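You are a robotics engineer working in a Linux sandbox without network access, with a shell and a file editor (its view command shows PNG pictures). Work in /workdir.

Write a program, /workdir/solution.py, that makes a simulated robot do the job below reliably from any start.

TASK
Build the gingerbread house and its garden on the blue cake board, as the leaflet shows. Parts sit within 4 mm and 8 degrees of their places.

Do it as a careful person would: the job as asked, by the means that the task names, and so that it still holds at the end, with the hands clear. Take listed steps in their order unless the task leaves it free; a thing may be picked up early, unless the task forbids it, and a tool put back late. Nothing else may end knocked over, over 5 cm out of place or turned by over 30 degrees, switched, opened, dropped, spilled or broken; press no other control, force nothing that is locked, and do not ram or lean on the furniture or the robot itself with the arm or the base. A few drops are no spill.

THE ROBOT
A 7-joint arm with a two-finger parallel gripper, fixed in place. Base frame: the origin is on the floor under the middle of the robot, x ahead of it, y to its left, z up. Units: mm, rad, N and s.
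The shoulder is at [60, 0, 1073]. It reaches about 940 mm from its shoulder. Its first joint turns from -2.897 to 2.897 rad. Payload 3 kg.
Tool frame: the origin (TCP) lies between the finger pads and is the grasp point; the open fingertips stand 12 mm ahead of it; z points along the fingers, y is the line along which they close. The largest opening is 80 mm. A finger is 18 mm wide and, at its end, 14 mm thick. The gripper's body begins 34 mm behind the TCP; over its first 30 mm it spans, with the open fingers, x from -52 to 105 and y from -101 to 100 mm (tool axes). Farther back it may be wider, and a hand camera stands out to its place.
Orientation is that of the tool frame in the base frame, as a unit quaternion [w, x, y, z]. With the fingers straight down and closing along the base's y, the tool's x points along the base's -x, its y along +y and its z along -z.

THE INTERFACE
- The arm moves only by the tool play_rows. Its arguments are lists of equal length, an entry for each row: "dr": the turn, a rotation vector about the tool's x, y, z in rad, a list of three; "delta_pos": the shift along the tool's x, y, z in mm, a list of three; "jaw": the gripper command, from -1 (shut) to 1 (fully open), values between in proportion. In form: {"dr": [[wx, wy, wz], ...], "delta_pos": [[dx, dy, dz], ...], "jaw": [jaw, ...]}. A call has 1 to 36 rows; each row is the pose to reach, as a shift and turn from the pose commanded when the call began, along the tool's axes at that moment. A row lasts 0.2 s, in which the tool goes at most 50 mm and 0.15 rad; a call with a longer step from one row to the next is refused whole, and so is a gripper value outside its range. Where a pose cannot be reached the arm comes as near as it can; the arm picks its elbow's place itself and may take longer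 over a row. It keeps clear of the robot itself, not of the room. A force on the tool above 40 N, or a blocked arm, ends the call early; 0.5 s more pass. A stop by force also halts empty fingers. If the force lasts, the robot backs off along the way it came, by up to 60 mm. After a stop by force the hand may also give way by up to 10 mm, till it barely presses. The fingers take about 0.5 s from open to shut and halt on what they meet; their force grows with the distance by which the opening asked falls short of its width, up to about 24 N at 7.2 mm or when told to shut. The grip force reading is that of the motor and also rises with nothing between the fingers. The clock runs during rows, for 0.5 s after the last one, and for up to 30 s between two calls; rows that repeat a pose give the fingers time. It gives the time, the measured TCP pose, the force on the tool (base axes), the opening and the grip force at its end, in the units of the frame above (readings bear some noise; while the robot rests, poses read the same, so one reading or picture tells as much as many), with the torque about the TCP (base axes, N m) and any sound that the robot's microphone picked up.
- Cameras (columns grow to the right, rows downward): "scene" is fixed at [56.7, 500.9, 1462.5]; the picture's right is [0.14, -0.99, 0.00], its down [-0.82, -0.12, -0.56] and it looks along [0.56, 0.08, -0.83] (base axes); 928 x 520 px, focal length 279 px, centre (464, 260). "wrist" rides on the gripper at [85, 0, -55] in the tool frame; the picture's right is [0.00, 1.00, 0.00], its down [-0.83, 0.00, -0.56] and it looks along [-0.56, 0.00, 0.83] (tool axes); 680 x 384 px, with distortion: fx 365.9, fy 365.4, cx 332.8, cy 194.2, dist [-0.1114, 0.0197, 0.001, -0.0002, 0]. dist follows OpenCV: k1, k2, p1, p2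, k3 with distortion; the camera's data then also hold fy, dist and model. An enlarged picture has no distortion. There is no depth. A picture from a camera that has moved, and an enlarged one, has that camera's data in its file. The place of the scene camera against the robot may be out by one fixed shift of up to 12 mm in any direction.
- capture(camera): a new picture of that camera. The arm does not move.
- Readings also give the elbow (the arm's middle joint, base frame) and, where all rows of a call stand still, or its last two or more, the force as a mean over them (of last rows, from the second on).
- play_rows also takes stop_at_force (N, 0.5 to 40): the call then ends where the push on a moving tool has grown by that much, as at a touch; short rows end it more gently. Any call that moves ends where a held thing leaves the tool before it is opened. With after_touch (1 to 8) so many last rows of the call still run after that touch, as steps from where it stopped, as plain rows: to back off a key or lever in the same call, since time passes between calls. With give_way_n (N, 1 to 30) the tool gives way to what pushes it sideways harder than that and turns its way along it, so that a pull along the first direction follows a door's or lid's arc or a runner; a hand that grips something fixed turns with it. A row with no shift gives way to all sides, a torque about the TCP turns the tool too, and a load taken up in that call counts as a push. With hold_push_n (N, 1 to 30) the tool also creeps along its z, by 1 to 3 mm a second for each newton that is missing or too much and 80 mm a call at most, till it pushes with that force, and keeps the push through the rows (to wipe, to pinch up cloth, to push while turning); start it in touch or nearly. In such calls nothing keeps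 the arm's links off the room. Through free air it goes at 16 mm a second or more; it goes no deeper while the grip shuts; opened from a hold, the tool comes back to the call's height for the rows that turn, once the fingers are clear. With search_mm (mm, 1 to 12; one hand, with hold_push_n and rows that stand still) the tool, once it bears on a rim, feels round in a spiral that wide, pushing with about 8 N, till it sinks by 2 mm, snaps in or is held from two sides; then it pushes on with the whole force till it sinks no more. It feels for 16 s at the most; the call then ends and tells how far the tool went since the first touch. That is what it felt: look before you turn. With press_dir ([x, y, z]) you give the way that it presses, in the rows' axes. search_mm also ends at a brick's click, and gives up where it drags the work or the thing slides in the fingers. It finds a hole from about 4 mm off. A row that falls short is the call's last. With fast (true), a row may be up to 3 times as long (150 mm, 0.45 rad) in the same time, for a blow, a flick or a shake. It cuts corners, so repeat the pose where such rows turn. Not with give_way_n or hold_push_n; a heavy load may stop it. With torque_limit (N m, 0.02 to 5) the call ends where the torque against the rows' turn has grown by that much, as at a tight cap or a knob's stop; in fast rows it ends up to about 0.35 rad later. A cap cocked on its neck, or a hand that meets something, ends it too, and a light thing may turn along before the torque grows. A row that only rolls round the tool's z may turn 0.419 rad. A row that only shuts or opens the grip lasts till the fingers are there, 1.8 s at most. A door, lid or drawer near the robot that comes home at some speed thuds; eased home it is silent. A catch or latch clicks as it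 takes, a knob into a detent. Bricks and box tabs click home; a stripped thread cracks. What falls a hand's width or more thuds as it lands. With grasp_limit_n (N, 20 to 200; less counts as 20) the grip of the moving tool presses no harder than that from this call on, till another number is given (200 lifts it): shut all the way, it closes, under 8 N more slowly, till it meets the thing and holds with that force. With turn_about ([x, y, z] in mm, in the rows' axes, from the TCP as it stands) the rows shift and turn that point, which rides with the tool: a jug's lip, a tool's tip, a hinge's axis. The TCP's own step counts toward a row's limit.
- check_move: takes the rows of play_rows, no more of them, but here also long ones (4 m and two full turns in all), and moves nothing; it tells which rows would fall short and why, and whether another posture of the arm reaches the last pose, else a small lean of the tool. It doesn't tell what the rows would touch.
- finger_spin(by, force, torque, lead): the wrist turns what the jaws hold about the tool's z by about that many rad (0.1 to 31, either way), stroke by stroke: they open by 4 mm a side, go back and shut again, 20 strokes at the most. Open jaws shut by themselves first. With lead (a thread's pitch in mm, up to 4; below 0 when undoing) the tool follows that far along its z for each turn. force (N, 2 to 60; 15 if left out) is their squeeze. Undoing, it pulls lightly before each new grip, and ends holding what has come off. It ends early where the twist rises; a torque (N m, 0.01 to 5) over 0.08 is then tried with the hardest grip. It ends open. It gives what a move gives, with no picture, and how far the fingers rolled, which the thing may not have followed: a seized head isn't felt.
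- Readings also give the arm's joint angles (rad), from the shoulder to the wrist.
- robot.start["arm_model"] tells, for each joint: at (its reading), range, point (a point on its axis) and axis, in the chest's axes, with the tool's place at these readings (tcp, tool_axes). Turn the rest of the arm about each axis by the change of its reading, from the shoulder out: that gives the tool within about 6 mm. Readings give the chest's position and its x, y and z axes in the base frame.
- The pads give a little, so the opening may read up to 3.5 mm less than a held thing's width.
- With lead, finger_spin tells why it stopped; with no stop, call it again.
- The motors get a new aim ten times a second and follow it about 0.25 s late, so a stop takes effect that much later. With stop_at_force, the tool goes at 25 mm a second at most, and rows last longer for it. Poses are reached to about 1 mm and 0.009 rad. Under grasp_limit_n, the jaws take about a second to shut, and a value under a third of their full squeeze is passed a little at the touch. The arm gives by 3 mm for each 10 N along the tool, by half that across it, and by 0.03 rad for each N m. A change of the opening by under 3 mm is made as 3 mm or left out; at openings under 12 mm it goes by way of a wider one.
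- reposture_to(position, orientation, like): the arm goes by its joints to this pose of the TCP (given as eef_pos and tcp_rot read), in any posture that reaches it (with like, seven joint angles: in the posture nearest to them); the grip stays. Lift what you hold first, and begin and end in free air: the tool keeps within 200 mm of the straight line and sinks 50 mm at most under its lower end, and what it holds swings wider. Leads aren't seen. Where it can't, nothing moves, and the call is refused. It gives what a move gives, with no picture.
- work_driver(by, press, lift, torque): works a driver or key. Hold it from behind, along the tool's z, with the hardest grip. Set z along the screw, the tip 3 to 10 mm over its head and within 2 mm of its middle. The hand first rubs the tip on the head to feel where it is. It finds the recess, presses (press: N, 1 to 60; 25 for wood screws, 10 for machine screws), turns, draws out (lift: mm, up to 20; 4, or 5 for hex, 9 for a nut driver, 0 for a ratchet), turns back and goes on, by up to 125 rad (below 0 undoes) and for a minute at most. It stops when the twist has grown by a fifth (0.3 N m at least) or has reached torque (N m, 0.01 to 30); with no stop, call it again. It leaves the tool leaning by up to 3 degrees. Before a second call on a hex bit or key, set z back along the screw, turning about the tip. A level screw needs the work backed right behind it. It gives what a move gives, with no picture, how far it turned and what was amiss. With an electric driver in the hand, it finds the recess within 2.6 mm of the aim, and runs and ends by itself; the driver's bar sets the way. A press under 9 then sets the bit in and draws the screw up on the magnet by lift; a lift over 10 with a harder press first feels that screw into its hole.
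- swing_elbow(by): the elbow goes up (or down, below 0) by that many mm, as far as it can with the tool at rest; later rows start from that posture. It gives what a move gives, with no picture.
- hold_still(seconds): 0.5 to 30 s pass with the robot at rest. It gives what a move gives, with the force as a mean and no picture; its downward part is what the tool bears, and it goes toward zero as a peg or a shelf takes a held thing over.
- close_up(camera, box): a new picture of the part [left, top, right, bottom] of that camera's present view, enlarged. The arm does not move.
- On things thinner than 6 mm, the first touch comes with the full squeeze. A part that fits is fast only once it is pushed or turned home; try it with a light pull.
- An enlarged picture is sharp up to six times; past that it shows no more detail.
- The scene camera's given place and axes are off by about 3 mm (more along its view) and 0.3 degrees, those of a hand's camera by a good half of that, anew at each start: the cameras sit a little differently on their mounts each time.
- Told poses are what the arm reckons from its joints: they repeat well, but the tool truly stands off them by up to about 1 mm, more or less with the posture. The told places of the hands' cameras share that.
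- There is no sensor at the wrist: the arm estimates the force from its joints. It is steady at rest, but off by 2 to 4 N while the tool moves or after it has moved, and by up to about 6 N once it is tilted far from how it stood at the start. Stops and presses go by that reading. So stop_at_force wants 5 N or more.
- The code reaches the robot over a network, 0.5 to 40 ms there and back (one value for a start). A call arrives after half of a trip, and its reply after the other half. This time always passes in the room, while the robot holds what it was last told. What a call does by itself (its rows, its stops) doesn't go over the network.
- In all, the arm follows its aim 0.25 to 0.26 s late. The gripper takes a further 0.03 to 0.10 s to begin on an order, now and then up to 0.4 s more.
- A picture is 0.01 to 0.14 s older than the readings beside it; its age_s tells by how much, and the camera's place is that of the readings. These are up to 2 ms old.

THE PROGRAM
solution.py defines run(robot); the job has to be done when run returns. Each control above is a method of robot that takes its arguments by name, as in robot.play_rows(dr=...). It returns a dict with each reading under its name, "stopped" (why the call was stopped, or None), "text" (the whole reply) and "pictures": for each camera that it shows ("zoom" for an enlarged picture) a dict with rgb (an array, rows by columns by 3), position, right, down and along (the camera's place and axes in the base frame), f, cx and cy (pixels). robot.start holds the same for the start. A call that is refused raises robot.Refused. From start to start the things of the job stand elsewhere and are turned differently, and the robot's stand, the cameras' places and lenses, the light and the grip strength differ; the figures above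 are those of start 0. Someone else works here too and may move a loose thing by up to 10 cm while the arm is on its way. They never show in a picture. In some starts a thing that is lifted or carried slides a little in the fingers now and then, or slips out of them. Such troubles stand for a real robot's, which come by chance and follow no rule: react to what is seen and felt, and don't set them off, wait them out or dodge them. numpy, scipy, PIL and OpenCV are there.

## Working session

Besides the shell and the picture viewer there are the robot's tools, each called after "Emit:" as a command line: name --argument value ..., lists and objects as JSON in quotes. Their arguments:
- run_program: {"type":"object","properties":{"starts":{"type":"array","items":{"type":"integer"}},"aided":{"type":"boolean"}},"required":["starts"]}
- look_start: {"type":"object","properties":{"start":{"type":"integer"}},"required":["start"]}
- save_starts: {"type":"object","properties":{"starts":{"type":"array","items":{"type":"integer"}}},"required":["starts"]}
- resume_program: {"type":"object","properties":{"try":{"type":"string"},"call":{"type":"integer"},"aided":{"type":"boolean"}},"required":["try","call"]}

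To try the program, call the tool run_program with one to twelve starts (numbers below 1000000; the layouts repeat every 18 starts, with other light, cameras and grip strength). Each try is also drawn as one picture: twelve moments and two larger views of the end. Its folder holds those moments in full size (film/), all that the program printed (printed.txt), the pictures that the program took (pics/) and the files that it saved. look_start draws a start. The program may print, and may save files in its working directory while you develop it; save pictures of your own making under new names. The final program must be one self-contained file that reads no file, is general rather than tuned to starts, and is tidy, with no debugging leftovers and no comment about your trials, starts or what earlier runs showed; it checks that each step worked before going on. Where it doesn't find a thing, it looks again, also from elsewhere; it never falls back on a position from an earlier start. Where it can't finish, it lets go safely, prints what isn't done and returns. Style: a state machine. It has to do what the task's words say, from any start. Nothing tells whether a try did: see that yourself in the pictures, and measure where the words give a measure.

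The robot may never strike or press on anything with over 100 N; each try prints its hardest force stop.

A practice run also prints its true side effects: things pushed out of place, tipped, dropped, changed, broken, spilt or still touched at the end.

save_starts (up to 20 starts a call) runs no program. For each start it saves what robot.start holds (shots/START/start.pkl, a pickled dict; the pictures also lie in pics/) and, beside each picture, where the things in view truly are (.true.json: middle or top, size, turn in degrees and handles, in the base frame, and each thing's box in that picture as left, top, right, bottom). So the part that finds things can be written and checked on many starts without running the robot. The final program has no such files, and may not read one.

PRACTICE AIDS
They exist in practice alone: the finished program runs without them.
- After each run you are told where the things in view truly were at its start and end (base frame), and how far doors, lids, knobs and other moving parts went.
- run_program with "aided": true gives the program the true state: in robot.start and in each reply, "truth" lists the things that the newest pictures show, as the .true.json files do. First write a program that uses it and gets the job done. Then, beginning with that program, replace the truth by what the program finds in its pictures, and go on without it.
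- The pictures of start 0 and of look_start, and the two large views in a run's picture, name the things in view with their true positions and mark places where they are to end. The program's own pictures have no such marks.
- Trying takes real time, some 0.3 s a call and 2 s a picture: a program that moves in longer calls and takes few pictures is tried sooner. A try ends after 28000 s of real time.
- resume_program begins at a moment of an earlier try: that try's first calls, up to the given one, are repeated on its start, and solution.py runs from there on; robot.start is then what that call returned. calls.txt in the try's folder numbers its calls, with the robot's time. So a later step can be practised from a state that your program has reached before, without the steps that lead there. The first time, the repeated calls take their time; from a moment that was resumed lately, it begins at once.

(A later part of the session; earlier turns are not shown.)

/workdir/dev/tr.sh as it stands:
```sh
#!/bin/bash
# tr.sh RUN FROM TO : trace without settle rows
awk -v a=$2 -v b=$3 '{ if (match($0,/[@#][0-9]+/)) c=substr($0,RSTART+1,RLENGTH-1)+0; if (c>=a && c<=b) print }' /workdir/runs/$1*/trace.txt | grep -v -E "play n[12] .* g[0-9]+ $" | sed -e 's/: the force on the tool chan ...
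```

```bash
cd /workdir; wc -l src/*.py; cat src/g_job.py
```

```text
   302 src/a_geometry.py
   169 src/b_shapes.py
   388 src/c_vision.py
   238 src/d_arm.py
   388 src/e_plan.py
   226 src/f_table.py
   477 src/g_job.py
  2188 total

# ------------------------------------------------------------------------------ the job

MOST_TRIES = 10     # for each seat
MOST_SEARCHES = 5   # for a part that cannot be found or taken
SWAYS = (0, 0.5, -0.5, 0.25, -0.25, 0)      # each of them looks from other sides
# Where a part that catches is tried next: along the camera's view, in which it is seen least well, and across.
NUDGES = [(0, 0), (0, 0), (-1.4, 0), (1.4, 0), (0, 1), (0, -1), (-2.6, 0), (2.6, 0),
          (-1.2, 1.4), (1.2, -1.4), (-1.2, -1.4), (1.2, 1.4)]


class Job:
    """The state machine: each state is a method that returns the next one."""

    def __init__(self, robot):
        self.arm, self.table = Arm(robot), Table()
        self.steps = leaflet_steps(self.table.board)
        self.part, self.plan = None, None
        self.views = []         # pictures that the next state goes on with
        self.guesses = []       # where a part that went missing may be
        self.way_out = []       # the shifts that lift the part
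        self.gates = []         # those that the part in the hand has still to pass
        self.attempts = 0       # at the first of them
        self.board_searches = 0

    def run(self):
        state = self.find_board
        try:
            while state:
                state = state()
        except self.arm.robot.Refused as refusal:
            print(f'The robot refused a call: {refusal}')
            if self.load:
                self.set_down()
            self.finish()

    # -- helpers

    @property
    def seats(self):
        return [seat for step in self.steps for seat in step]

    @property
    def open_seats(self):
        """The free seats of the first step that is not done."""
        return next(filter(None, ([seat for seat in step if not seat.part] for step in self.steps)), [])

    @property
    def load(self):
        return next(iter(self.table.riders(self.arm.hand)), None)

    def follow_route(self, goal):
        path = route(self.arm.hand, self.load, goal, self.table.bodies)
        if not (path and self.arm.reaches(*path) and self.arm.move(*path)):
            return False
        self.arm.raise_elbow()
        return True

    def travel(self, goal):
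        """Goes to a pose round everything that is known; tells whether it arrived.

        Where the joints do not allow that, it goes by way of an easy pose."""
        if self.follow_route(goal):
            return True
        if self.load and not self.arm.holding:
            return False
        stop = easy_pose(bearing(self.arm.T[:3, 3]))
        if self.arm.wound or not self.arm.reaches(stop):
            return self.unwind() and self.follow_route(goal)
        return self.arm.reaches(stop, goal) and self.follow_route(stop) and self.follow_route(goal)

    def unwind(self):
        """Frees an arm that has wound up or flipped its wrist: up into free air, and from there by the joints."""
        stops = [raised(self.arm.T, height, pull) for height in (1020, 980, 940) for pull in (0, 80, 160)]
        return any(map(self.follow_route, stops)) and self.arm.reposture(easy_pose(bearing(self.arm.T[:3, 3])))

    def view_of(self, target, swing=0.0, pitch=0.35, distance=440):
        """A picture of a point in a list, if need be from nearer the robot; it is empty if the arm cannot get there."""
        for ease in (0, 0.25, 0.5):
            if self.travel(looking_at(target, bearing(target) + swing * (1 - ease), pitch + ease, distance)):
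                return [self.arm.look()]
        return []

    def look_at(self, body, margin=8):
        """The whole view from where the hand is, and an enlarged one of a body."""
        whole = self.arm.look()
        return [whole, *self.arm.look_closer(body, whole, margin)]

    def first_workable(self, candidates):
        for plan in itertools.islice(candidates, 60):
            fetch = [] if self.load else [plan.pick(HOVER), plan.pick(), plan.pick(HOVER)]
            if self.arm.reaches(easy_pose(bearing(plan.part.centre)), *fetch, plan.place(HOVER), plan.place()):
                return plan
        return None

    def detours(self, part, places, seats):
        """Plans that bring a part to a place where it can be taken anew, with a grip that suits one of the seats."""
        @functools.cache
        def useful(place):
            onward = plans([Part(part.name, place.T)], seats, self.table.others(part))
            return not place.has(part) and self.first_workable(onward)
        return plans([part], places, self.table.bodies, useful=useful)

    def ways(self, parts, seats):
        """Series of plans that bring one of the parts nearer to one of the seats, the most direct first."""
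        table = self.table
        yield plans(parts, seats, table.bodies)
        for part in parts:
            parking = table.parking(part)
            if part.fallen:
                yield plans([part], parking, table.bodies)
                yield self.detours(part, table.beds(part, 1), parking)
            else:
                yield self.detours(part, parking, seats)
        for other in table.riders(None):
            if other not in parts and clearance(other, parts, 30) < 30:
                away = [spot for spot in table.parking(other) if clearance(Body(other.shape, spot.T), parts, 50) == 50]
                yield plans([other], away, table.bodies)

    # -- states that find things

    def find_board(self):
        arm, table = self.arm, self.table
        self.board_searches += 1
        table.locate(table.board, [arm.look('scene')], SHOULDER, 1200)
        arm.move(shifted(arm.T, Z * max(1100 - arm.T[2, 3], 0)))
        guesses = [table.board.centre] * table.board.found
        guesses += [around_shoulder(angle, 580) for angle in bearing(arm.T[:3, 3]) + np.arange(0, -3, -0.6)]
        for guess in guesses:
            self.views = self.view_of(guess)
            if table.locate(table.board, self.views, guess, 600):
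                arm.gains = arm.gains * white_balance(table.board, self.views)
                self.views[0].adjust(arm.correction, arm.gains)
                return self.find_leaflet
        return self.finish

    def find_leaflet(self):
        table, middle = self.table, self.table.board.centre
        behind = around_shoulder(bearing(middle), radius(middle) + 220) + Z * 130
        for swing in (0, 0.4, -0.4):
            if table.locate(table.leaflet, self.views + self.view_of(behind, swing, 1.0, 480), middle, 450):
                break
        return self.calibrate_camera

    def calibrate_camera(self):
        arm, table = self.arm, self.table
        close = [view for swing, pitch in ((1.1, 0.6), (0, 0.1), (-1.1, 0.6))
                 for view in self.view_of(table.board.centre, swing, pitch, 260)]
        if fit(table.board, self.views + close, table.bodies, FLAT, 10) < 0.6 * SEEN:
            return self.find_board if self.board_searches < 3 else self.finish
        arm.correction = calibrate(table.board, self.views + close, table.bodies)
        return self.survey

    def survey(self):
        """Looks to both sides of the board for whatever has not been found."""
        table, middle = self.table, self.table.board.centre
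        for swing, farther in ((0.6, 0), (0.9, 0), (0.4, 150), (0.3, -150)):
            missing = [body for body in (table.rack, *table.riders(None), table.tray) if not body.found]
            if not missing:
                break
            for side in (-1, 1):
                self.views += self.view_of(around_shoulder(bearing(middle) + side * swing, radius(middle) + farther))
            for body in missing:
                table.locate(body, self.views, middle, 600)
        table.map_cloth(self.views)
        return self.choose

    def scan(self):
        """Looks over the whole table for a part that is missing."""
        table, part, middle = self.table, self.part, self.table.board.centre
        for swings, farther in (((0.6, 0, -0.6), 0), ((-0.9, -0.3, 0.3, 0.9), -120), ((0.45, -0.45), 120)):
            views = [view for swing in swings
                     for view in self.view_of(around_shoulder(bearing(middle) + swing, radius(middle) + farther),
                                              2 * SWAYS[part.searches - 1])]
            if table.identify(part, views, [seat.T for seat in table.slots(part)], middle, 600):
                return self.examine
        return self.choose

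    def seek(self):
        """Looks from three sides for a part that is not where it was taken to be."""
        table, part = self.table, self.part
        middle = np.r_[part.centre[:2], RACK_TOP + 20]
        anew = SWAYS[part.searches]
        views = [view for swing in (0, 1.1, -1.1) for view in self.view_of(middle, swing + anew, 0.5 - anew / 3, 330)]
        for body in (table.board, table.rack, table.tray):
            if np.linalg.norm(body.centre - middle) < 220 and not table.follow(body, views, 6):
                table.locate(body, views, body.centre, 350)
        if table.identify(part, views, [part.T, *self.guesses], middle, 220):
            return self.examine
        self.guesses = []
        return self.choose

    def examine(self):
        """Looks closely at how the part that was sought stands or lies."""
        table, part = self.table, self.part
        middle, views = part.centre, []
        for swing in np.array([-0.9, 0.9]) + SWAYS[part.searches]:
            for whole in self.view_of(middle, swing, 0.65, 260):
                views += self.arm.look_closer(part, whole, 20) or [whole]
        guesses = [part.T, *(T for T in self.guesses if gap(T, part.T)[0] < 40)]
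        table.identify(part, views, guesses, middle, part.shape.radius + 30)
        for seat in self.open_seats:
            if seat.has(part):
                seat.part = part
        self.guesses = []
        return self.choose

    # -- states that fetch a part

    def choose(self):
        table, seats = self.table, [seat for seat in self.open_seats if seat.tries < MOST_TRIES]
        if not seats:
            return self.finish
        if self.arm.wound:
            self.unwind()
        used = [seat.part for seat in self.seats]
        parts = [part for part in table.parts if part not in used and part.name in [seat.name for seat in seats]]
        doubtful = min(parts, key=lambda part: (part.found, part.searches, part.T[2, 2]))
        # A part that is missing may lie in the way of the others, so it is looked for first.
        ready = [part for part in parts if part.found and (doubtful.found or doubtful.searches) and table.way_out(part)]
        plan = next(filter(None, map(self.first_workable, self.ways(ready, seats))), None)
        if plan:
            self.part, self.plan = plan.part, plan
            plan.part.picks.append(plan.pick())
            (plan.seat if plan.seat in seats else seats[0]).tries += 1
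            return self.approach
        if doubtful.searches == MOST_SEARCHES:
            return self.finish
        self.part = doubtful
        doubtful.searches += 1
        return self.seek if doubtful.found else self.scan

    def approach(self):
        arm, table, plan, part = self.arm, self.table, self.plan, self.plan.part
        if part.kind.brittle:
            arm.trim_jaws(plan.grip.width)
        arm.jaws(plan.pick_opening)
        if not self.travel(plan.pick(HOVER)):
            return self.choose
        expected, self.views = part.T, self.look_at(part)
        if part.carrier:
            table.follow(part.carrier, self.views, 6)
            seen = table.refit(part, self.views, SNUG, 3)
        else:
            seen = table.refit_loose(part, self.views)
        if not seen:
            return self.seek
        self.way_out = table.way_out(part)
        return self.grasp if self.way_out and gap(part.T, expected)[0] < 8 else self.choose

    def grasp(self):
        arm, table, plan, part = self.arm, self.table, self.plan, self.plan.part
        height = plan.depth + 8
        arm.move(plan.pick(height))
        views = self.look_at(part)
        if not table.refit(part, views, np.multiply(SNUG, 0.6), 2.5):
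            return self.seek
        if not part.carrier:
            table.refit_loose(part, self.views + views)
        arm.settle(plan.pick(height))
        if arm.creep(-part.rise * height, 3):
            arm.settle(plan.pick())
        if gap(arm.T, plan.pick())[0] < 3:      # the fingertips may just touch what a part lies on
            if part.kind.brittle:
                arm.pinch(plan.grip.width)
            else:
                arm.clasp(arm.feel(plan.grip.width) if part.kind.capped else plan.grip.width, part.kind.squeeze)
            if arm.holding and arm.width < plan.grip.width + 2.4:
                self.guesses, part.searches = [part.T], 0
                # The pads centre and square the part; its other errors stay.
                error = twist(inverse(plan.pick()) @ arm.T) * [1, 0, 1, 0, 1, 0]
                part.put(arm.T @ inverse(plan.grip.pose @ pose(error[:3], error[3:])), arm.hand)
                return self.lift
            arm.jaws(plan.pick_opening)
        arm.creep(part.rise * height, 4, 8)
        return self.seek

    def lift(self):
        for shift in self.way_out:
            self.arm.creep(shift, 3 if shift is self.way_out[0] else 5, 10)
            if not self.arm.holding:
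                return self.lost
        return self.carry

    def lost(self):
        """The part has slipped out of the fingers."""
        arm, plan, part = self.arm, self.plan, self.plan.part
        self.guesses.append(plan.seated)
        fallen = shifted(part.T, Z * (RACK_TOP - part.T[2, 3]))
        part.put(min(fallen, *self.guesses, key=lambda T: gap(T, fallen)[0] + 30 * (T is fallen)), None)
        arm.jaws(plan.pick_opening)
        arm.creep(Z * 50, 5, 10)
        return self.seek

    # -- states that set a part in

    def target(self, height, aside=0.0, swivel=0.0):
        """The tool's pose that holds the part at a height over its seat."""
        return self.plan.over(height) @ pose(Y * aside, Z * swivel) @ inverse(self.load.local)

    def height(self):
        """How high the part in the hand is over its seat."""
        way = self.plan.way
        return (self.load.T - self.plan.over())[:3, 3] @ way / (way @ way)

    def go_to_height(self, height):
        """Tells whether the part in the hand got there without a touch."""
        return abs(height - self.height()) < 1 or self.arm.creep(self.plan.way * (height - self.height()), 4, 9)

    def go_to_gate(self):
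        """Brings the part to just over the next gate; one that touches sooner hangs lower than it was taken to."""
        top, first = self.gates[0].top, self.gates[0] is self.plan.seat.gates[0]
        if not self.go_to_height(top + 3) and first and top + 3 < self.height() < top + 15:
            self.load.T = shifted(self.load.T, Z * (top + 0.5 - self.height()))
            self.go_to_height(top + 3)

    def lookout(self):
        """The height from which the part in the hand and its seat are first looked at."""
        heights = self.plan.seat.gates[0].top + np.arange(25, 101, 15)
        return next((height for height in heights if self.plan.hidden(height, self.table.bodies) < 0.25), heights[0])

    def easiest(self, *poses):
        """Of poses of the tool, the one that suits the arm best and leaves the hand the most room."""
        obstacles = self.table.others(self.load)
        return min(poses, key=lambda T: strain(T) - clearance(Body(self.arm.hand.shape, T), obstacles, 10))

    def entry(self, height, nudge):
        """The target for the next gate, turned as that asks, the way that is nearest."""
        poses = [self.target(height, swivel=side * self.gates[0].swivel) for side in (-1, 1)]
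        nearest = min(poses, key=lambda T: gap(T, self.arm.T)[1])
        return shifted(nearest, apply(turned(Z, heading(-nearest[:3, 0])), (*nudge, 0)))

    def watch(self):
        """Refits the part in the hand and its seat to fresh pictures; tells whether the seat's base was seen."""
        arm, table, part, seat = self.arm, self.table, self.load, self.plan.seat
        views = self.look_at(part, 14)
        table.refit_held(part, self.plan.grip.squash, views, arm.T @ PADS, self.attempts > 0)
        seen = seat.base is TABLE or table.follow(seat.base, views[:1])
        if seat.mate:
            table.refit(seat.mate.part, views, (0.3, 0.5, 0.1, 0.003, 0.002, 0.005), 2.5)
        return seen

    def sound(self):
        """Sets the part down on its socket's rim, to square it and to feel how far it hangs from the fingers."""
        rim, part = self.gates[0].top, self.load
        self.go_to_height(rim + 16)
        self.arm.settle(self.easiest(self.target(rim + 16, 5), self.target(rim + 16, -5)))
        if not self.arm.creep(self.plan.way * -20, 1.5, 7):
            part.T = shifted(part.T, Z * (rim + 0.5 - self.height()))
        self.go_to_height(rim + 5)

    def carry(self):
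        table, seat = self.table, self.plan.seat
        self.gates, self.attempts = list(seat.gates), 0
        for looked_again in (False, True):
            height, swivel = self.lookout(), self.gates[0].swivel
            arrived = self.travel(self.easiest(self.target(height, swivel=swivel), self.target(height, swivel=-swivel)))
            if not self.arm.holding:
                return self.lost
            if not arrived:
                return self.put_back
            if self.watch() or looked_again:
                break
            views = self.view_of(seat.base.centre) + self.view_of(seat.base.centre, 0.8)
            if not (table.follow(seat.base, views, 8) or table.locate(seat.base, views, seat.base.centre, 350)):
                return self.put_back
        return self.insert

    def insert(self):
        arm, plan, gate = self.arm, self.plan, self.gates[0]
        self.go_to_gate()
        self.watch()
        self.go_to_gate()
        arm.settle(self.entry(gate.top + 3, NUDGES[self.attempts]), self.load.local[:3, 3])
        goal = gate.passed - 2.5 if self.gates[1:] else 0 if plan.part.kind.drop else -2
        arm.creep(plan.way * (goal - self.height()), 1.5, 9)
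        if not arm.holding:
            return self.lost
        self.watch()
        if self.height() > gate.passed:
            return self.back_off
        self.gates, self.attempts = self.gates[1:], 0
        if not self.gates:
            return self.release
        arm.settle(self.target(self.height()))
        return self.insert

    def back_off(self):
        """The part has stopped short: it has caught on something, or hangs lower than it was taken to."""
        seat = self.plan.seat
        self.attempts += 1
        if self.attempts == len(NUDGES):
            self.go_to_height(seat.gates[0].top + 15)
            return self.put_back
        if seat.rim and not self.gates[1:] and self.attempts % 4 == 1 and not self.load.kind.brittle:
            self.sound()
        if self.gates[0] is seat.gates[0]:
            self.go_to_height(self.lookout())
            self.watch()
        return self.insert if self.arm.holding else self.lost

    def put_back(self):
        """Finds a place to park the part in the hand."""
        table, plan = self.table, self.plan
        if not self.arm.holding:
            return self.lost
        if plan.seat not in self.seats:
            return self.set_down
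        # A round part stands by itself, and need not be fitted into anything.
        places = table.beds(plan.part, 0) if plan.part.kind.symmetry > 2 else table.parking(plan.part)
        parking = self.first_workable(plans([plan.part], places, table.bodies, plan.grip))
        if not parking:
            return self.set_down
        self.plan = parking
        return self.carry

    def set_down(self):
        """Lowers the part until it rests on whatever is under it, and lets go."""
        arm, plan, part = self.arm, self.plan, self.plan.part
        arm.creep(Z * (TABLE_TOP - 3 - apply(part.T, part.shape.corners)[:, 2].min()), 4, 7)
        arm.jaws(plan.grip.width + 9)
        part.put(part.T, None)
        arm.creep(Z * (plan.depth + 12), 4, 8)
        return self.seek

    def release(self):
        arm, plan = self.arm, self.plan
        arm.jaws(plan.place_opening)
        plan.part.put(plan.seated, None if plan.seat.base is TABLE else plan.seat.base)
        self.guesses = []
        arm.creep(plan.way * (plan.depth + 12), 4, 8)
        return self.check

    def check(self):
        """Looks from two sides whether the part sits in its place now that it is let go."""
        arm, table, plan, part = self.arm, self.table, self.plan, self.plan.part
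        views = []
        for _ in range(2):
            if any(map(self.travel, viewpoints(part, arm.T, table.bodies, views))):
                views += self.look_at(part)
        if part.carrier:
            table.follow(part.carrier, views)
        if not table.confirm(part, views, plan.seated):
            part.put(plan.seated, None)
        elif plan.seat.has(part):
            plan.seat.part = part
            return self.choose
        elif part.kind.squat and plan.seat in self.seats and gap(part.T, plan.seated)[0] < 6 and self.attempts < 3:
            return self.coax
        self.guesses = [plan.seated]
        return self.seek

    def coax(self):
        """Drags a part that is perched on its socket's rim toward its low side, so that it drops in."""
        arm, plan, part = self.arm, self.plan, self.plan.part
        self.attempts += 1
        if not self.travel(plan.place(30)):
            return self.seek
        self.table.follow(plan.seat.base, [arm.look()])
        arm.settle(plan.place(30))
        if not arm.creep(plan.way * -30, 3):
            arm.creep(plan.way * 30, 4, 8)
            return self.seek
        arm.settle(plan.place())
        arm.clasp(plan.grip.width, part.kind.squeeze)
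        forward = unit(arm.T[:3, 0] * [1, 1, 0])
        arm.creep(forward * np.copysign(3, forward @ part.T[:3, 2]), 1, 9)
        return self.release

    def finish(self):
        self.travel(easy_pose(bearing(self.arm.T[:3, 3])))
        undone = [seat.name for seat in self.seats if not seat.part]
        print('Not done: ' + ', '.join(undone) if undone else 'The house and its garden are built.')


def run(robot):
    Job(robot).run()
```

```bash
cd /workdir; cat src/d_arm.py; cat src/b_shapes.py
```

```text
# ------------------------------------------------------------------------------ the arm

SHOULDER = np.array([60.0, 0.0, 1073.0])
FULL_STRETCH = 716.0            # from the shoulder to the wrist
CAMERA = pose((85, 0, -55), np.array([[0, -0.826, -0.564], [1, 0, 0], [0, -0.564, 0.826]]))
CAMERA_PITCH = rad(34.3)        # between the fingers and the camera's line of sight
PADS = pose((0, 0, 3))          # the middle of the pads
WHOLE = {'wrist': (0, 0, 680, 384), 'scene': (0, 0, 928, 520)}
MOST_ROWS = 30
PINCH = 0.65                    # how far under its width the jaws shut on a brittle thing


def pointing(yaw, tilt=0.0):
    """Fingers down with the camera looking toward yaw, then tilted toward where it looks."""
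    return turned(Z, yaw) @ turned(Y, -tilt) @ pose(turn=np.diag([-1.0, 1.0, -1.0]))


def looking_at(target, yaw, pitch, distance):
    """The tool's pose from which the camera sees the target, pitch away from straight down."""
    T = pointing(yaw, pitch - CAMERA_PITCH)
    return shifted(T, target - apply(T @ CAMERA, Z * distance))


def bearing(point):
    return heading(point - SHOULDER)


def radius(point):
    return np.linalg.norm((point - SHOULDER)[:2])


def around_shoulder(angle, distance):
    """The point of the table at this bearing and radius."""
    return np.r_[SHOULDER[:2] + distance * np.array([np.cos(angle), np.sin(angle)]), RACK_TOP]


def easy_pose(angle):
    """A pose high over the table at this bearing, with every joint well within its range."""
    return shifted(pointing(angle + np.pi / 4), around_shoulder(angle, 470) + Z * 270)


def raised(T, height, pull):
    """The pose T lifted to at least a height, and pulled toward the robot."""
    inward = -pull * unit((T[:3, 3] - SHOULDER) * [1, 1, 0])
    return shifted(T, inward + Z * max(height - T[2, 3], 0))


def posture(T):
    """With the elbow up: the wrist's distance from the shoulder, its bend, and its roll from mid-range."""
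    x, z = T[:3, 0], T[:3, 2]
    line = T[:3, 3] - 207 * z - SHOULDER
    line -= 88 * unit(line - (line @ z) * z)
    stretch = np.linalg.norm(line)
    at_wrist = np.arccos(np.clip((393 ** 2 + stretch ** 2 - 327 ** 2) / (2 * 393 * stretch), -1, 1))
    pitch = np.arcsin(line[2] / stretch) - at_wrist - 0.21
    forearm = unit(line * [1, 1, 0]) * np.cos(pitch) + Z * np.sin(pitch)
    level, hinge = unit(np.cross(Z, line)), np.cross(forearm, z)
    side = np.sign(hinge @ level)
    hinge = side * hinge + 0.6 * level
    roll = np.arctan2(z @ np.cross(hinge, x), hinge @ x)
    return stretch, side * np.arccos(forearm @ z), wrapped(0.75 * np.pi + roll)


def strain(T):
    """How awkward a pose is for the arm; infinite if it is out of the question."""
    stretch, bend, roll = posture(T)
    if stretch > FULL_STRETCH or bend < -0.55 or abs(roll) > 2.7:
        return np.inf
    return (max(stretch - 650, 0) / 25) ** 2 + (max(0.45 - bend, 0) / 0.35) ** 2 + (max(abs(roll) - 2, 0) / 0.35) ** 2


def sweep(A, B, stride, turn, eased=False):
    """Poses from A to B, a stride and a turn apart at most, the way round that the wrist allows."""
    def attitude(T):
        axis = np.cross(-Z, T[:3, 2])
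        lean = unit(axis) * np.arctan2(np.linalg.norm(axis), -T[2, 2])
        return np.r_[T[:3, 3], lean, heading(-(pose(turn=-lean) @ T)[:3, 0])]

    start, change = attitude(A), attitude(B) - attitude(A)
    allowed = wrapped(bearing(B[:3, 3]) - bearing(A[:3, 3])) - (posture(B)[2] - posture(A)[2])
    change[6] = allowed + wrapped(change[6] - allowed) if gap(A, B)[1] > 0.3 else wrapped(change[6])
    count = max(np.linalg.norm(change[:3]) / stride, (np.linalg.norm(change[3:6]) + abs(change[6])) / turn, 1e-6)
    shares = np.linspace(0, 1, int(np.ceil(count * 1.5 + 1 if eased else count)) + 1)[1:]
    shares = shares ** 2 * (3 - 2 * shares) if eased else shares
    return [pose(at[:3], at[3:6]) @ pointing(at[6]) for at in start + shares[:, None] * change]


class Arm:
    """Moves the tool, works the jaws and takes pictures."""

    def __init__(self, robot):
        self.robot = robot
        self.opening, self.pinching = 80.0, False
        self.hand = Body(hand_shape(80), np.eye(4))
        self.correction, self.gains = np.eye(4), np.ones(3)
        self._note(robot.start)
        self.commanded = self.T

    def _note(self, reply):
        self.width, self.grip_force, self.elbow = reply['width'], reply['grasp_force'], np.array(reply['elbow'])
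        self.hand.T = pose(reply['eef_pos'], Rotation.from_quat(np.roll(reply['tcp_rot'], -1)).as_matrix())
        self.hand.shape = hand_shape(round(self.width))
        self.wound = abs(reply['joint angles'][2]) > 1.3    # so that straight moves soon come to an end

    @property
    def T(self):
        return self.hand.T

    @property
    def holding(self):
        if self.pinching:
            return self.width > self.opening - 0.1
        return self.grip_force > 0.7 and self.width > self.opening + 0.3

    def _rows(self, poses):
        steps = np.array([twist(inverse(self.commanded) @ T) for T in poses])
        for before, turn in zip(steps[:, 3:], steps[1:, 3:]):
            turn[:] = min(turn, turn - 2 * np.pi * unit(turn), key=lambda way: np.linalg.norm(way - before))
        return dict(delta_pos=steps[:, :3].tolist(), dr=steps[:, 3:].tolist(), jaw=[self.opening / 40 - 1] * len(poses))

    def _play(self, poses, **options):
        for some in np.array_split(np.array(poses), -(-len(poses) // MOST_ROWS)):
            held, reply = self.holding, self.robot.play_rows(**self._rows(some), **options)
            self._note(reply)
            if held and not self.holding and self.width > self.opening + 0.3:
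                self._note(self.robot.hold_still(seconds=0.5))      # slack, but not shut: read the grip again
            # The joints stick and slip, so one reading tells only roughly what is commanded.
            self.commanded = self.T if reply['stopped'] else between(some[-1], self.T, 0.4)
            if reply['stopped']:
                return False
        return True

    def _through(self, goals, *pace):
        return [T for A, B in zip([self.commanded, *goals], goals) for T in sweep(A, B, *pace)]

    def reaches(self, *goals):
        """Whether the arm can go through these poses in turn."""
        try:
            return 'would fall short' not in self.robot.check_move(**self._rows(self._through(goals, 400, 1.0)))
        except self.robot.Refused:
            return False

    def move(self, *goals):
        """Straight moves through free air; tells whether the arm arrived."""
        free = self._play(self._through(goals, 45, 0.14, True))
        distance, angle = gap(self.T, goals[-1])
        return free and distance < 6 and angle < 0.05

    def reposture(self, goal):
        """Goes by the joints to an easy pose, with the elbow up; tells whether the arm arrived."""
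        try:
            self._note(self.robot.reposture_to(
                position=goal[:3, 3].tolist(), like=[bearing(goal[:3, 3]), -0.2, 0, 2.4, 0, 0.9, -0.8],
                orientation=np.roll(Rotation.from_matrix(goal[:3, :3]).as_quat(), 1).tolist()))
        except self.robot.Refused:
            return False
        self.commanded = self.T
        return gap(self.T, goal)[0] < 10

    def settle(self, goal, point=(0, 0, 0)):
        """Goes to a pose close by, until a point that rides with the tool is well in its place."""
        for _ in range(4):
            miss = apply(goal, point) - apply(self.T, point)
            if np.linalg.norm(miss * [1, 1, 0.4]) < 0.55 and gap(self.T, goal)[1] < 0.009:
                break
            self.move(goal)

    def creep(self, shift, stride, force=6.0):
        """A slow straight shift that ends at a touch; tells whether it went all the way."""
        return self._play(sweep(self.commanded, shifted(self.commanded, shift), stride, 1), stop_at_force=force)

    def jaws(self, opening):
        self.opening, self.pinching = float(np.clip(opening, 0, 80)), False
        self._play([self.commanded] * 3)

    def jaws_miss(self, opening):
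        """Works the jaws, and tells by how much they stand wider than asked."""
        self.jaws(opening)
        return self.width - opening

    def clasp(self, width, squeeze):
        """Shuts the jaws on a thing from close by, so that they meet it slowly."""
        self.jaws(width + 3)
        self.jaws(width - squeeze)

    def feel(self, width):
        """How wide a thing is that the pads may meet a little sooner than at this width."""
        self.jaws(width + 4.3)
        felt = width + 0.3 + self.jaws_miss(width + 0.3)
        self.jaws(width + 9)
        return max(felt, width)

    def trim_jaws(self, width):
        """Readies the empty jaws for a pinch at this width.

        They step by whole millimetres from where they stand, and only a long stroke changes the odd fraction."""
        for stroke in range(40):
            misses = [self.jaws_miss(width - PINCH + wider) for wider in (14, 10, 7, 3)]
            if np.abs(misses).max() < 0.35 and abs(np.mean(misses)) < 0.16:
                break
            self.jaws(4 + stroke * 2.7 % 7)

    def pinch(self, width):
        """Shuts trimmed jaws on a brittle thing by their least step, which ends a hair under its width."""
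        if abs(self.jaws_miss(width - PINCH + 3)) < 0.38:
            self.jaws(width - 0.2)
            self.pinching = True

    def raise_elbow(self):
        """Brings the elbow back over the line to the wrist if it has strayed to the side."""
        wrist = apply(self.T, Z * -207)
        if abs((self.elbow - SHOULDER) @ unit(np.cross(Z, wrist - SHOULDER))) > 45:
            self._note(self.robot.swing_elbow(by=100))

    def look(self, camera='wrist', box=None):
        """An undistorted picture of a part of the camera's view, by default of all."""
        reply = self.robot.close_up(camera=camera, box=[int(edge) for edge in box or WHOLE[camera]])
        picture, hand = reply['pictures']['zoom'], Body(self.hand.shape, self.T)
        return View(picture, hand, self.correction, self.gains) if camera == 'wrist' else View(picture, hand)

    def look_closer(self, body, whole, margin):
        """An enlarged picture of a body that the whole view shows, in a list; none if it would gain nothing."""
        pixels, depth = whole.project(apply(body.T, body.shape.wires))
        shown = whole.holds(pixels)
        if not shown.any():
            return []
        # The raw picture, in which the box is given, has a longer focal length at its middle.
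        flat = (pixels[shown] - whole.middle) / whole.focal
        pixels = whole.middle + 366 * flat * (1 - 0.1 * np.minimum((flat ** 2).sum(1, keepdims=True), 1))
        low, high = pixels.min(0), pixels.max(0)
        share = max(((high - low + 2 * margin * 366 / depth[shown].min()) / whole.size).max(), 1 / 4)
        if share > 0.8:
            return []
        size = np.array(WHOLE['wrist'][2:])
        corner = np.clip((low + high - share * size) / 2, 0, (1 - share) * size)
        return [self.look(box=[*corner, *(corner + share * size)])]


# ------------------------------------------------------------------------------ the kit
# A part's origin is the middle of its foot; x runs along it and y through it.

(WHITE, BLUE, GINGER, WOOD, DARK_GREEN, PALE_GREEN, PINK, CHOCOLATE, RED, YELLOW, PURPLE, ORANGE,
 CLOTH, CREAM, BLACK, STEEL, CANDY) = range(17)

TABLE_TOP = 740.0
BOARD_TOP = TABLE_TOP + 14
RACK_TOP = TABLE_TOP + 10
TRAY_FLOOR = TABLE_TOP + 4
EAVE, RIDGE = (66.5, 53.1), (0, 105)    # the ends of a gable's slope

# Places on the board; x runs along the house's front and y to its back.
HOUSE_Y, DOOR_Y = 40.5, -21.2
TREES = [(-107.5, -24.9), (107.5, -24.9)]
GUMDROPS = [(-46.2, -52.1), (0, -56.1), (46.2, -52.1)]
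FENCES = [(-78.4, -92.25), (78.4, -92.25)]
STICKS = [(-24.1, -92.2), (24.1, -92.2)]


def board_shape():
    chamfer, solids = (2, 2), [block(-145, 145, -115, 115, -14, 0, BLUE)]
    solids += socket(0, HOUSE_Y, 55.6, 45.6, 6, 12.5, chamfer, WHITE)
    solids += socket(0, HOUSE_Y, 41.9, 31.9, 6, 12.5, chamfer, WHITE)
    solids += socket(0, DOOR_Y, 15.8, 4.0, 6, 9.4, chamfer, WHITE)
    for x, y in TREES:
        solids += [rail(x - 9.3, x + 9.3, y0, y0 + 6, 10.5, chamfer, WHITE) for y0 in (y - 32.7, y + 26.7)]
        solids += [rail(x0, x0 + 6, y0, y0 + 21.9, 10.5, chamfer, WHITE)
                   for x0 in (x - 9.35, x + 3.35) for y0 in (y - 26.6, y + 4.7)]
    for x, y in FENCES:
        solids += socket(x, y, 30.8, 3.85, 6, 9.4, chamfer, WHITE)
    for x, y in STICKS:
        solids += collar(x, y, 6.5, 11.4, 15.3, (1.5, 2), WHITE)
    for x, y in GUMDROPS:
        solids += collar(x, y, 11.1, 14.8, 6.8, (1.25, 1.5), WHITE)
    return Shape(solids)


def gable_shape():
    hook = [(66.7, 43.9), (76.8, 56.5), (71.7, 60), EAVE]
    outlines = [symmetric([(54.75, 0), (54.75, 41)]), symmetric([(54.75, 41), hook[0], EAVE, RIDGE]),
                hook, mirrored(hook)]
    strokes = [[(-52.75, 58.3), (0, 99.85), (52.75, 58.3)], arc(0, 74.8, 9, 0, 2 * np.pi, 12),
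               *window(-35, 35.7, 8, 10), *window(35, 35.7, 8, 10)]
    return Shape([slab(outline, -3.5, 3.5, GINGER) for outline in outlines], piping(strokes, 3.85))


def wall_shape():
    return Shape([block(-37, 37, -3.5, 3.5, 0, 58, GINGER)], piping(window(0, 31.5, 13, 10), 3.7))


def door_shape():
    outline = [(-14.7, 0), (14.7, 0)] + arc(0, 32.15, 14.7, 0, np.pi, 8)
    strokes = [arc(0, 31.8, 11.1, 0, np.pi, 6), [(0, 10), (0, 35)]]
    return Shape([slab(outline, -3.5, 3.5, CHOCOLATE)], piping(strokes, 3.5))


def roof_shape():
    """A roof panel, lying flat; its x points to the eave."""
    solids = [block(-41.35, 41.35, -60, 60, 0, 6.1, GINGER), block(-4.2, 20.8, -13.6, 13.6, 6.1, 24.8, GINGER),
              block(-6.2, 23, -15.15, 15.15, 24.8, 25.9, WHITE)]
    rows = [[(x + 7 * abs(np.sin(np.pi * k / 4)), 4 * k - 56, 6.95) for k in range(29)]
            for x in np.arange(-33.9, 30, 15)]
    return Shape(solids, [(a, b, Z) for row in rows for a, b in zip(row, row[1:])])


def chimney_shape():
    leg = [(0, 15), (20.8, 0), (20.8, 16.3), (13.75, 21.6), (0, 21.6)]
    solids = [slab(outline, -12.8, 12.8, RED)
              for outline in (leg, mirrored(leg), symmetric([(13.75, 21.6), (13.75, 43)]))]
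    return Shape(solids + [block(-15, 15, -13.9, 13.9, 43, 45.3, WHITE)],
                 piping([[(-11, z), (11, z)] for z in (27, 34)], 13))


def tree_shape(whole, halves, material):
    """A slotted tree, from the outlines of its whole tiers and of the right halves of its slit ones."""
    outlines = [symmetric(half) for half in whole] + halves + [mirrored(half) for half in halves]
    strokes = [[(side * 7.2, z), (side * x, z - 3)] for side in (-1, 1)
               for x, z in ((22, 16.6), (18, 33.5), (14, 53))]
    return Shape([slab(outline, -3, 3, material) for outline in outlines], piping(strokes, 2.8))


def dark_tree_shape():
    return tree_shape([[(26, 0), (26, 10.8), (16.75, 28.3)], [(21.7, 28.3), (19, 34.1)]],
                      [[(3.7, 34.1), (19, 34.1), (12, 48.5), (3.7, 48.5)],
                       [(3.7, 48.5), (16.75, 48.5), (9.35, 70), (3.7, 70)]], DARK_GREEN)


def pale_tree_shape():
    return tree_shape([[(18.4, 36), (12, 48.5)], [(16.75, 48.5), (9.35, 70), (2.2, 78)]],
                      [[(3.7, 0), (26, 0), (26, 10.8), (16.75, 28.3), (3.7, 28.3)],
                       [(3.7, 28.3), (21.7, 28.3), (18.4, 36), (3.7, 36)]], PALE_GREEN)


def gumdrop_shape(material):
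    return Shape(lathed([(10, 0), (10, 13), (8.3, 17.8), (4.5, 21.1)], material))


def fence_shape():
    half = 29.85 / 4
    pickets = half * np.array([-3, -1, 1, 3])
    solids = [slab([(x - half, 0), (x + half, 0), (x + half, 30.4), (x, 34.8), (x - half, 30.4)], -3.5, 3.5, PINK)
              for x in pickets]
    return Shape(solids, piping([[(-27, 20.5), (27, 20.5)]] + [[(x, 9), (x, 29)] for x in pickets], 4))


def stick_shape():
    return Shape(lathed([(6, 0), (6, 56)], CANDY))


# The rack's slots, from the door's: for each kind of part their half length, half width and places.
RACK_SLOTS = {
    'gable': (57, 5.1, [(-68, 212), (-108, 265)]),
    'wall': (39.1, 5.1, [(-32, 159), (-144, 159)]),
    'door': (17, 5.1, [(0, 0)]),
    'dark tree': (27.9, 4.7, [(-78, 53), (-168, 53)]),
    'pale tree': (27.9, 4.7, [(-78, 106), (-168, 106)]),
    'fence': (32, 5.1, [(-78, 0), (-168, 0)]),
    'candy stick': (7.1, 7.1, [(0, 53), (0, 106)]),
}


def rack_shape():
    solids = [block(-212.65, 36.55, -24.85, 294.4, -10, 0, WOOD)]
    for half_x, half_y, places in RACK_SLOTS.values():
        for x, y in places:
            solids += (collar(x, y, half_x, 12.1, 12.1, (1.5, 2), WOOD, 12) if half_x == half_y
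                       else socket(x, y, half_x, half_y, 5, 10.6, (1.5, 2), WOOD))
    return Shape(solids)


def tray_shape():
    rim = [(0, 0), (2, 0), (8, 9.5), (6.5, 12), (3, 12), (0, 4)]
    mitres = [[(x * (105.5 + out), y * (149.5 + out), z) for out, z in rim]
              for x, y in ((1, 1), (-1, 1), (-1, -1), (1, -1), (1, 1))]
    return Shape([block(-106, 106, -150, 150, 0, 4, CREAM)]
                 + [Solid(a, b, STEEL) for a, b in zip(mitres, mitres[1:])])


def leaflet_shape():
    """The sheet leans back from its foot; the blue plan is printed in its lower right corner."""
    lean = turned(X, -rad(29))

    def sheet(x0, x1, z0, z1, y, material):
        faces = [apply(lean, [(x0, at, z0), (x1, at, z0), (x1, at, z1), (x0, at, z1)]) for at in (y, 3)]
        return Solid(*faces, material)
    return Shape([sheet(-211, 211, 0, 303, 0, WHITE), sheet(107, 195, 11, 80, -0.1, BLUE)])


@functools.cache
def hand_shape(opening):
    """The gripper with its camera and the wrist, in the tool frame."""
    def ring(half_x, y0, y1, z):
        return [(-half_x, y0, z), (half_x, y0, z), (half_x, y1, z), (-half_x, y1, z)]

    solids = [Solid(ring(19, -101, 101, -34), ring(26, -101, 101, -70), STEEL),
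              block(-31, 31, -101, 101, -110, -70, STEEL), block(-52, -28, -26, 26, -82, -46, STEEL),
              block(-46, 46, -88, 46, -152, -100, STEEL), block(-62, 62, -62, 62, -290, -152, STEEL),
              slab([(95, -50), (111, -69), (91, -84), (77, -64)], -13, 13, BLACK),
              slab([(30, -88), (80, -66), (88, -80), (30, -102)], -6, 6, BLACK)]
    for side in (-1, 1):
        y = side * (opening / 2 + np.array([0, 10, 14.5, 6, 15, 26]))
        solids += [Solid(ring(9, y[0], y[1], 12), ring(9, y[0], y[1], -6), BLACK),
                   Solid(ring(9, y[1], y[2], 12), ring(9, y[1], y[2], -6), STEEL),
                   Solid(ring(9, y[3], y[2], -6), ring(10.5, y[4], y[5], -24), STEEL),
                   Solid(ring(10.5, y[4], y[5], -24), ring(10.5, y[4], y[5], -34), STEEL)]
    return Shape(solids)
```

```bash
cd /workdir; dev/tr.sh 047_start239 630 800 | grep -v short | cut -c1-220 | head -220
```

```text
   #630 play n11 d[3.7,4.3,-105.2] f[0,1.3,-2.0] w33.2 g0 
   #634 play n22 d[-44.7,-44.5,0.2] f[-0.9,1.9,-0.2] w33.2 g0 
  fit board [631,632,635,636] 0.76 [0.2 1.4 0.4|0.1 0 0.1] err[-0.2,0,1.1] -0 t0
  ident orange gumdrop [631,632,635,636] True [0.83,0.83] [-0.7 -0.5 0|1.6 0.8 50.8] 
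CHOOSE @636 t1013 real2319 
APPROACH @637 t1013 real2322 fence grip [0 0 30.0|0 0 -90.0] open 74/74 try 1
   #638 play n3 d[0,0,0] f[-0.9,1.8,-0.2] w73.2 g0 
   #639 play n3 d[0,0,0] f[-0.8,1.8,-0.2] w69.2 g0 
   #640 play n3 d[0,0,0] f[-0.8,1.7,-0.4] w66.2 g0 
   #641 play n3 d[0,0,0] f[-0.8,1.8,-0.3] w62.1 g0 
   #642 play n3 d[0,0,0] f[-0.8,1.8,-0.3] w3.0 g0 
   #643 play n3 d[0,0,0] f[-0.9,1.8,-0.3] w73.5 g0 
   #644 play n3 d[0,0,0] f[-0.8,1.8,-0.3] w69.5 g0 
   #645 play n3 d[0,0,0] f[-0.9,1.8,-0.4] w66.5 g0 
   #646 play n3 d[0,0,0] f[-0.9,1.9,-0.2] w62.5 g0 
   #647 play n3 d[0,0,0] f[-0.9,1.8,-0.3] w74.5 g0 
   #649 play n22 d[-396.3,109.0,51.1] f[-0.1,1.2,0.5] w74.5 g0 
  fit rack [650,651] 0.83 [0.6 -0.5 0.7|0 0 0.2]
  fit fence [650,651] 0.87 [0 0.2 0.1|0.3 0.1 -0.1] err[-0.1,0.4,1.3] -0 t0
GRASP @651 t1033 real2348 
   #652 play n3 d[-1.2,0.6,41.4] f[0.1,1.5,0.1] w74.5 g0 
  fit fence [653,654] 0.87 [-0.1 -0.1 0.1|0.1 0 0] err[-0.2,0.3,1.4] -0 t0
   #658 play n10 d[0.1,0,27.8] f[0,0.4,-0.6] w74.5 g0 
   #662 play n3 d[0,0,0] f[0.1,-0.1,-0.6] w62.5 g0 
   #663 play n3 d[0,0,0] f[0,0,-0.5] w60.0 g2 
LIFT @663 t1046 real2367 
   #664 play n6 d[0,0,-16.0] f[0.1,2.3,-0.1] w60.0 g2 
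   #665 play n5 d[0.1,0,-25.0] f[0,2.7,-0.4] w59.5 g0 
LOST @665 t1049 real2375 
   #666 play n3 d[0,0,0] f[0,2.9,-0.5] w74.5 g0 
   #667 play n10 d[0.1,-0.1,-50.0] f[-0.3,2.7,-0.7] w74.5 g0 
SEEK @667 t1053 real2380 
   #669 play n17 d[-32.1,26.4,-65.4] f[-2.5,3.2,-1.8] w74.5 g0 
   #670 play n16 d[16.3,36.9,-57.2] f[0,3.6,-0.3] w74.5 g0 
   #673 play n18 d[-43.1,-70.5,-4.3] f[-0.3,0.8,0.3] w74.5 g0 
   #676 play n16 d[-65.9,33.9,-6.7] f[-0.7,1.4,0.7] w74.5 g0 
   #677 play n15 d[3.7,66.7,0] f[0.4,2.1,-0.3] w74.5 g0 
  fit rack [671,674,678] 0.74 [0.3 -0.6 0.2|0.1 0 0]
  ident fence [671,674,678] True [0.78,0.78,0.77,0.8] at[108.9 499.6 750.7|0.4 -0.1 -45.0]  err[-0.2,0.5,1.1] -0 t0
EXAMINE @678 t1072 real2427 
   #680 play n9 d[-17.1,-13.2,70.6] f[-0.4,2.0,-0.1] w74.5 g0 
   #684 play n26 d[-85.5,-67.8,4.4] f[-0.8,2.2,-0.9] w74.5 g0 
  ident fence [682,686] True [0.86,0.86,0.86,0.89] at[108.5 499.7 750.1|0.2 0 -45.1]  err[-0.5,0.7,0.5] -0 t0
CHOOSE @686 t1094 real2474 
APPROACH @687 t1094 real2491 fence grip [0 0 30.0|0 0 90.0] open 74/74 try 1
   #688 play n3 d[0,0,0] f[-0.8,2.3,-1.2] w74.5 g0 
   #689 play n3 d[0,0,0] f[-0.8,2.3,-1.2] w69.5 g0 
   #690 play n3 d[0,0,0] f[-0.7,2.4,-1.1] w66.5 g0 
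   #691 play n3 d[0,0,0] f[-0.8,2.4,-1.1] w62.5 g0 
   #692 play n3 d[0,0,0] f[-0.7,2.3,-1.1] w3.5 g0 
   #693 play n3 d[0,0,0] f[-0.7,2.3,-1.2] w73.4 g0 
   #694 play n3 d[0,0,0] f[-0.8,2.3,-1.1] w69.4 g0 
   #695 play n3 d[0,0,0] f[-0.7,2.2,-1.2] w66.4 g0 
   #696 play n3 d[0,0,0] f[-0.8,2.4,-1.1] w62.4 g0 
   #697 play n3 d[0,0,0] f[-0.7,2.4,-1.2] w74.4 g0 
   #699 play n23 d[-65.8,0.7,78.4] f[0.6,1.9,-1.1] w74.4 g0 
  fit rack [700,701] 0.81 [0.1 -0.5 0.7|0 0 0.1]
  fit fence [700,701] 0.93 [0.1 0 0.2|0.1 0 -0.1] err[-1.0,0,1.2] -0 t0
GRASP @701 t1126 real2517 
   #702 play n3 d[1.0,0,41.4] f[-0.1,2.9,-0.8] w74.4 g0 
  fit fence [703,704] 0.90 [0.2 0.5 0.1|0 0 -0.1] err[-0.6,0.2,1.3] -0 t0
   #708 play n10 d[0,0,27.8] f[-0.5,3.0,1.1] w74.4 g0 
   #709 play n3 d[0,0,0] f[-0.4,3.0,1.0] w62.4 g0 
   #710 play n3 d[0,0,0] f[-0.6,3.0,1.0] w60.0 g2 
LIFT @710 t1136 real2532 
   #711 play n6 d[0,0,-16.0] f[0.2,0.8,-2.9] w60.0 g2 
   #712 play n5 d[-0.2,0,-25.0] f[-0.5,1.3,-2.0] w60.0 g2 
CARRY @712 t1140 real2540 
   #714 play n19 d[-71.3,-323.9,2.4] f[0.4,2.1,1.1] w60.0 g2 
  held fence [715,716] as 0.80 best 0.91 MOVED [0.6 0.6 -1.2|0 -0.2 -0.2]  err[-1.2,0.1,2.6] -0 t0
  fit board [715] 0.88 [0.2 -0.3 1.0|0 0 -0.1] err[-0.2,-0.4,1.7] -1 t0
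INSERT @716 t1144 real2556 
   #717 play n6 d[0,0,22.7] f[0.1,1.7,0.8] w60.0 g2 
  held fence [718,719] as 0.87 best 0.89   err[-0.9,0.4,2.6] -0 t0
  fit board [718] 0.86 [0.1 -0.1 1.1|0 0 0] err[-0.2,-0.5,1.7] -1 t0
   #720 play n9 d[0,0,12.1] f[-0.9,1.1,1.1] w59.4 g0 crash
LOST @720 t1152 real2583 
   #721 play n3 d[0,0,0] f[-0.7,1.2,1.1] w74.4 g0 
   #722 play n10 d[0,-0.1,-50.0] f[0.5,2.2,-0.4] w74.4 g0 
SEEK @722 t1156 real2598 
   #724 play n11 d[78.8,8.2,-161.2] f[0.6,2.2,-0.6] w74.4 g0 
   #725 swin n0 d[0] f[0.6,2.7,-0.4] w74.4 g0 
   #728 play n18 d[-43.2,-70.5,-4.5] f[-1.1,2.4,-0.5] w74.4 g0 
   #731 play n16 d[-66.0,33.9,-6.5] f[1.2,1.8,-1.0] w74.4 g0 
   #732 play n15 d[4.3,66.7,0.4] f[0.7,2.3,-0.9] w74.4 g0 
  fit board [726,729,733] 0.74 [-0.1 0.7 -0.1|0 -0.1 0.2] err[0.2,0,0.6] -0 t0
  ident fence [726,729,733] True [0.22,0.25,0.52,0.75] [2.0 -0.3 -14.7|3.8 -5.1 179.7] 
EXAMINE @733 t1172 real2656 
   #735 play n9 d[-21.4,-15.6,81.8] f[0.2,1.1,-0.2] w74.4 g0 
   #739 play n26 d[-85.8,-68.1,4.5] f[-1.6,2.3,-1.3] w74.4 g0 
  ident fence [737,741] False [0.34,0.4,0.33,0.81] at[0 0 -5000.0|0 0 0] 
CHOOSE @741 t1196 real2698 
SCAN @741 t1196 real2698 
   #743 play n16 d[-233.0,164.5,-164.8] f[0.9,1.4,-2.6] w74.4 g0 
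   #746 play n15 d[81.2,-270.4,20.2] f[-1.1,2.0,0.2] w74.4 g0 
   #749 play n15 d[81.4,-270.0,21.2] f[-2.0,1.8,-1.4] w74.4 g0 
  ident fence [744,747,750] False [0,01,02,0.79] at[0 0 -5000.0|0 0 0] 
   #752 play n11 d[131.6,-106.0,33.6] f[1.5,2.5,-1.2] w74.4 g0 
   #753 swin n0 d[0] f[0.5,2.5,-1.1] w74.4 g0 
   #756 play n14 d[60.6,202.6,15.5] f[-1.0,1.9,-0.1] w74.4 g0 
   #759 play n14 d[60.9,202.4,15.6] f[-0.9,0.3,-1.4] w74.4 g0 
   #760 swin n0 d[0] f[-2.4,1.1,-1.3] w74.4 g0 
   #763 play n13 d[60.2,202.6,15.1] f[0.4,0.9,-0.3] w74.4 g0 
   #764 swin n0 d[0] f[1.1,1.0,-0.4] w74.4 g0 
  ident fence [754,757,761,765] True [01,01,01,0.55] at[632.6 551.1 760.9|-60.8 -48.3 80.8] 
EXAMINE @765 t1243 real2787 
   #767 play n23 d[-212.9,-481.1,117.6] f[0,2.3,-0.4] w74.4 g0 
   #773 play n19 d[221.4,-106.0,-108.6] f[0.2,2.8,-2.2] w74.4 g0 
   #775 play n16 d[-97.0,-266.6,119.1] f[-0.5,0.4,-1.1] w74.4 g0 
  ident fence [769,777] False [0.31,0.31,0.29,0.31] at[0 0 -5000.0|0 0 0] 
CHOOSE @777 t1267 real2829 
APPROACH @778 t1267 real2836 fence grip [0 0 30.0|0 0 -90.0] open 74/74 try 2
   #779 play n3 d[0,0,0] f[-0.3,0.4,-1.2] w74.4 g0 
   #780 play n3 d[0,0,0] f[-0.4,0.3,-1.1] w69.4 g0 
   #781 play n3 d[0,0,0] f[-0.4,0.3,-1.1] w66.4 g0 
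   #782 play n3 d[0,0,0] f[-0.4,0.4,-1.1] w62.4 g0 
   #783 play n3 d[0,0,0] f[-0.4,0.3,-1.1] w3.5 g0 
   #784 play n3 d[0,0,0] f[-0.4,0.4,-1.1] w73.2 g0 
   #785 play n3 d[0,0,0] f[-0.3,0.3,-1.1] w69.1 g0 
   #786 play n3 d[0,0,0] f[-0.4,0.4,-1.1] w66.1 g0 
   #787 play n3 d[0,0,0] f[-0.4,0.5,-1.1] w62.1 g0 
   #788 play n3 d[0,0,0] f[-0.5,0.4,-1.3] w7.2 g0 
   #789 play n3 d[0,0,0] f[-0.6,0.5,-1.2] w73.2 g0 
   #790 play n3 d[0,0,0] f[-0.5,0.4,-1.1] w69.1 g0 
   #791 play n3 d[0,0,0] f[-0.5,0.5,-1.2] w66.1 g0 
   #792 play n3 d[0,0,0] f[-0.6,0.4,-1.2] w62.1 g0 
   #793 play n3 d[0,0,0] f[-0.5,0.4,-1.3] w8.8 g0 
   #794 play n3 d[0,0,0] f[-0.5,0.5,-1.3] w73.4 g0 
   #795 play n3 d[0,0,0] f[-0.4,0.5,-1.3] w69.4 g0 
   #796 play n3 d[0,0,0] f[-0.4,0.4,-1.3] w66.4 g0 
   #797 play n3 d[0,0,0] f[-0.4,0.5,-1.3] w62.4 g0 
   #798 play n3 d[0,0,0] f[-0.4,0.4,-1.4] w74.4 g0 
   #800 play n16 d[-46.0,242.2,42.0] f[-0.6,2.3,-1.4] w74.4 g0 
```

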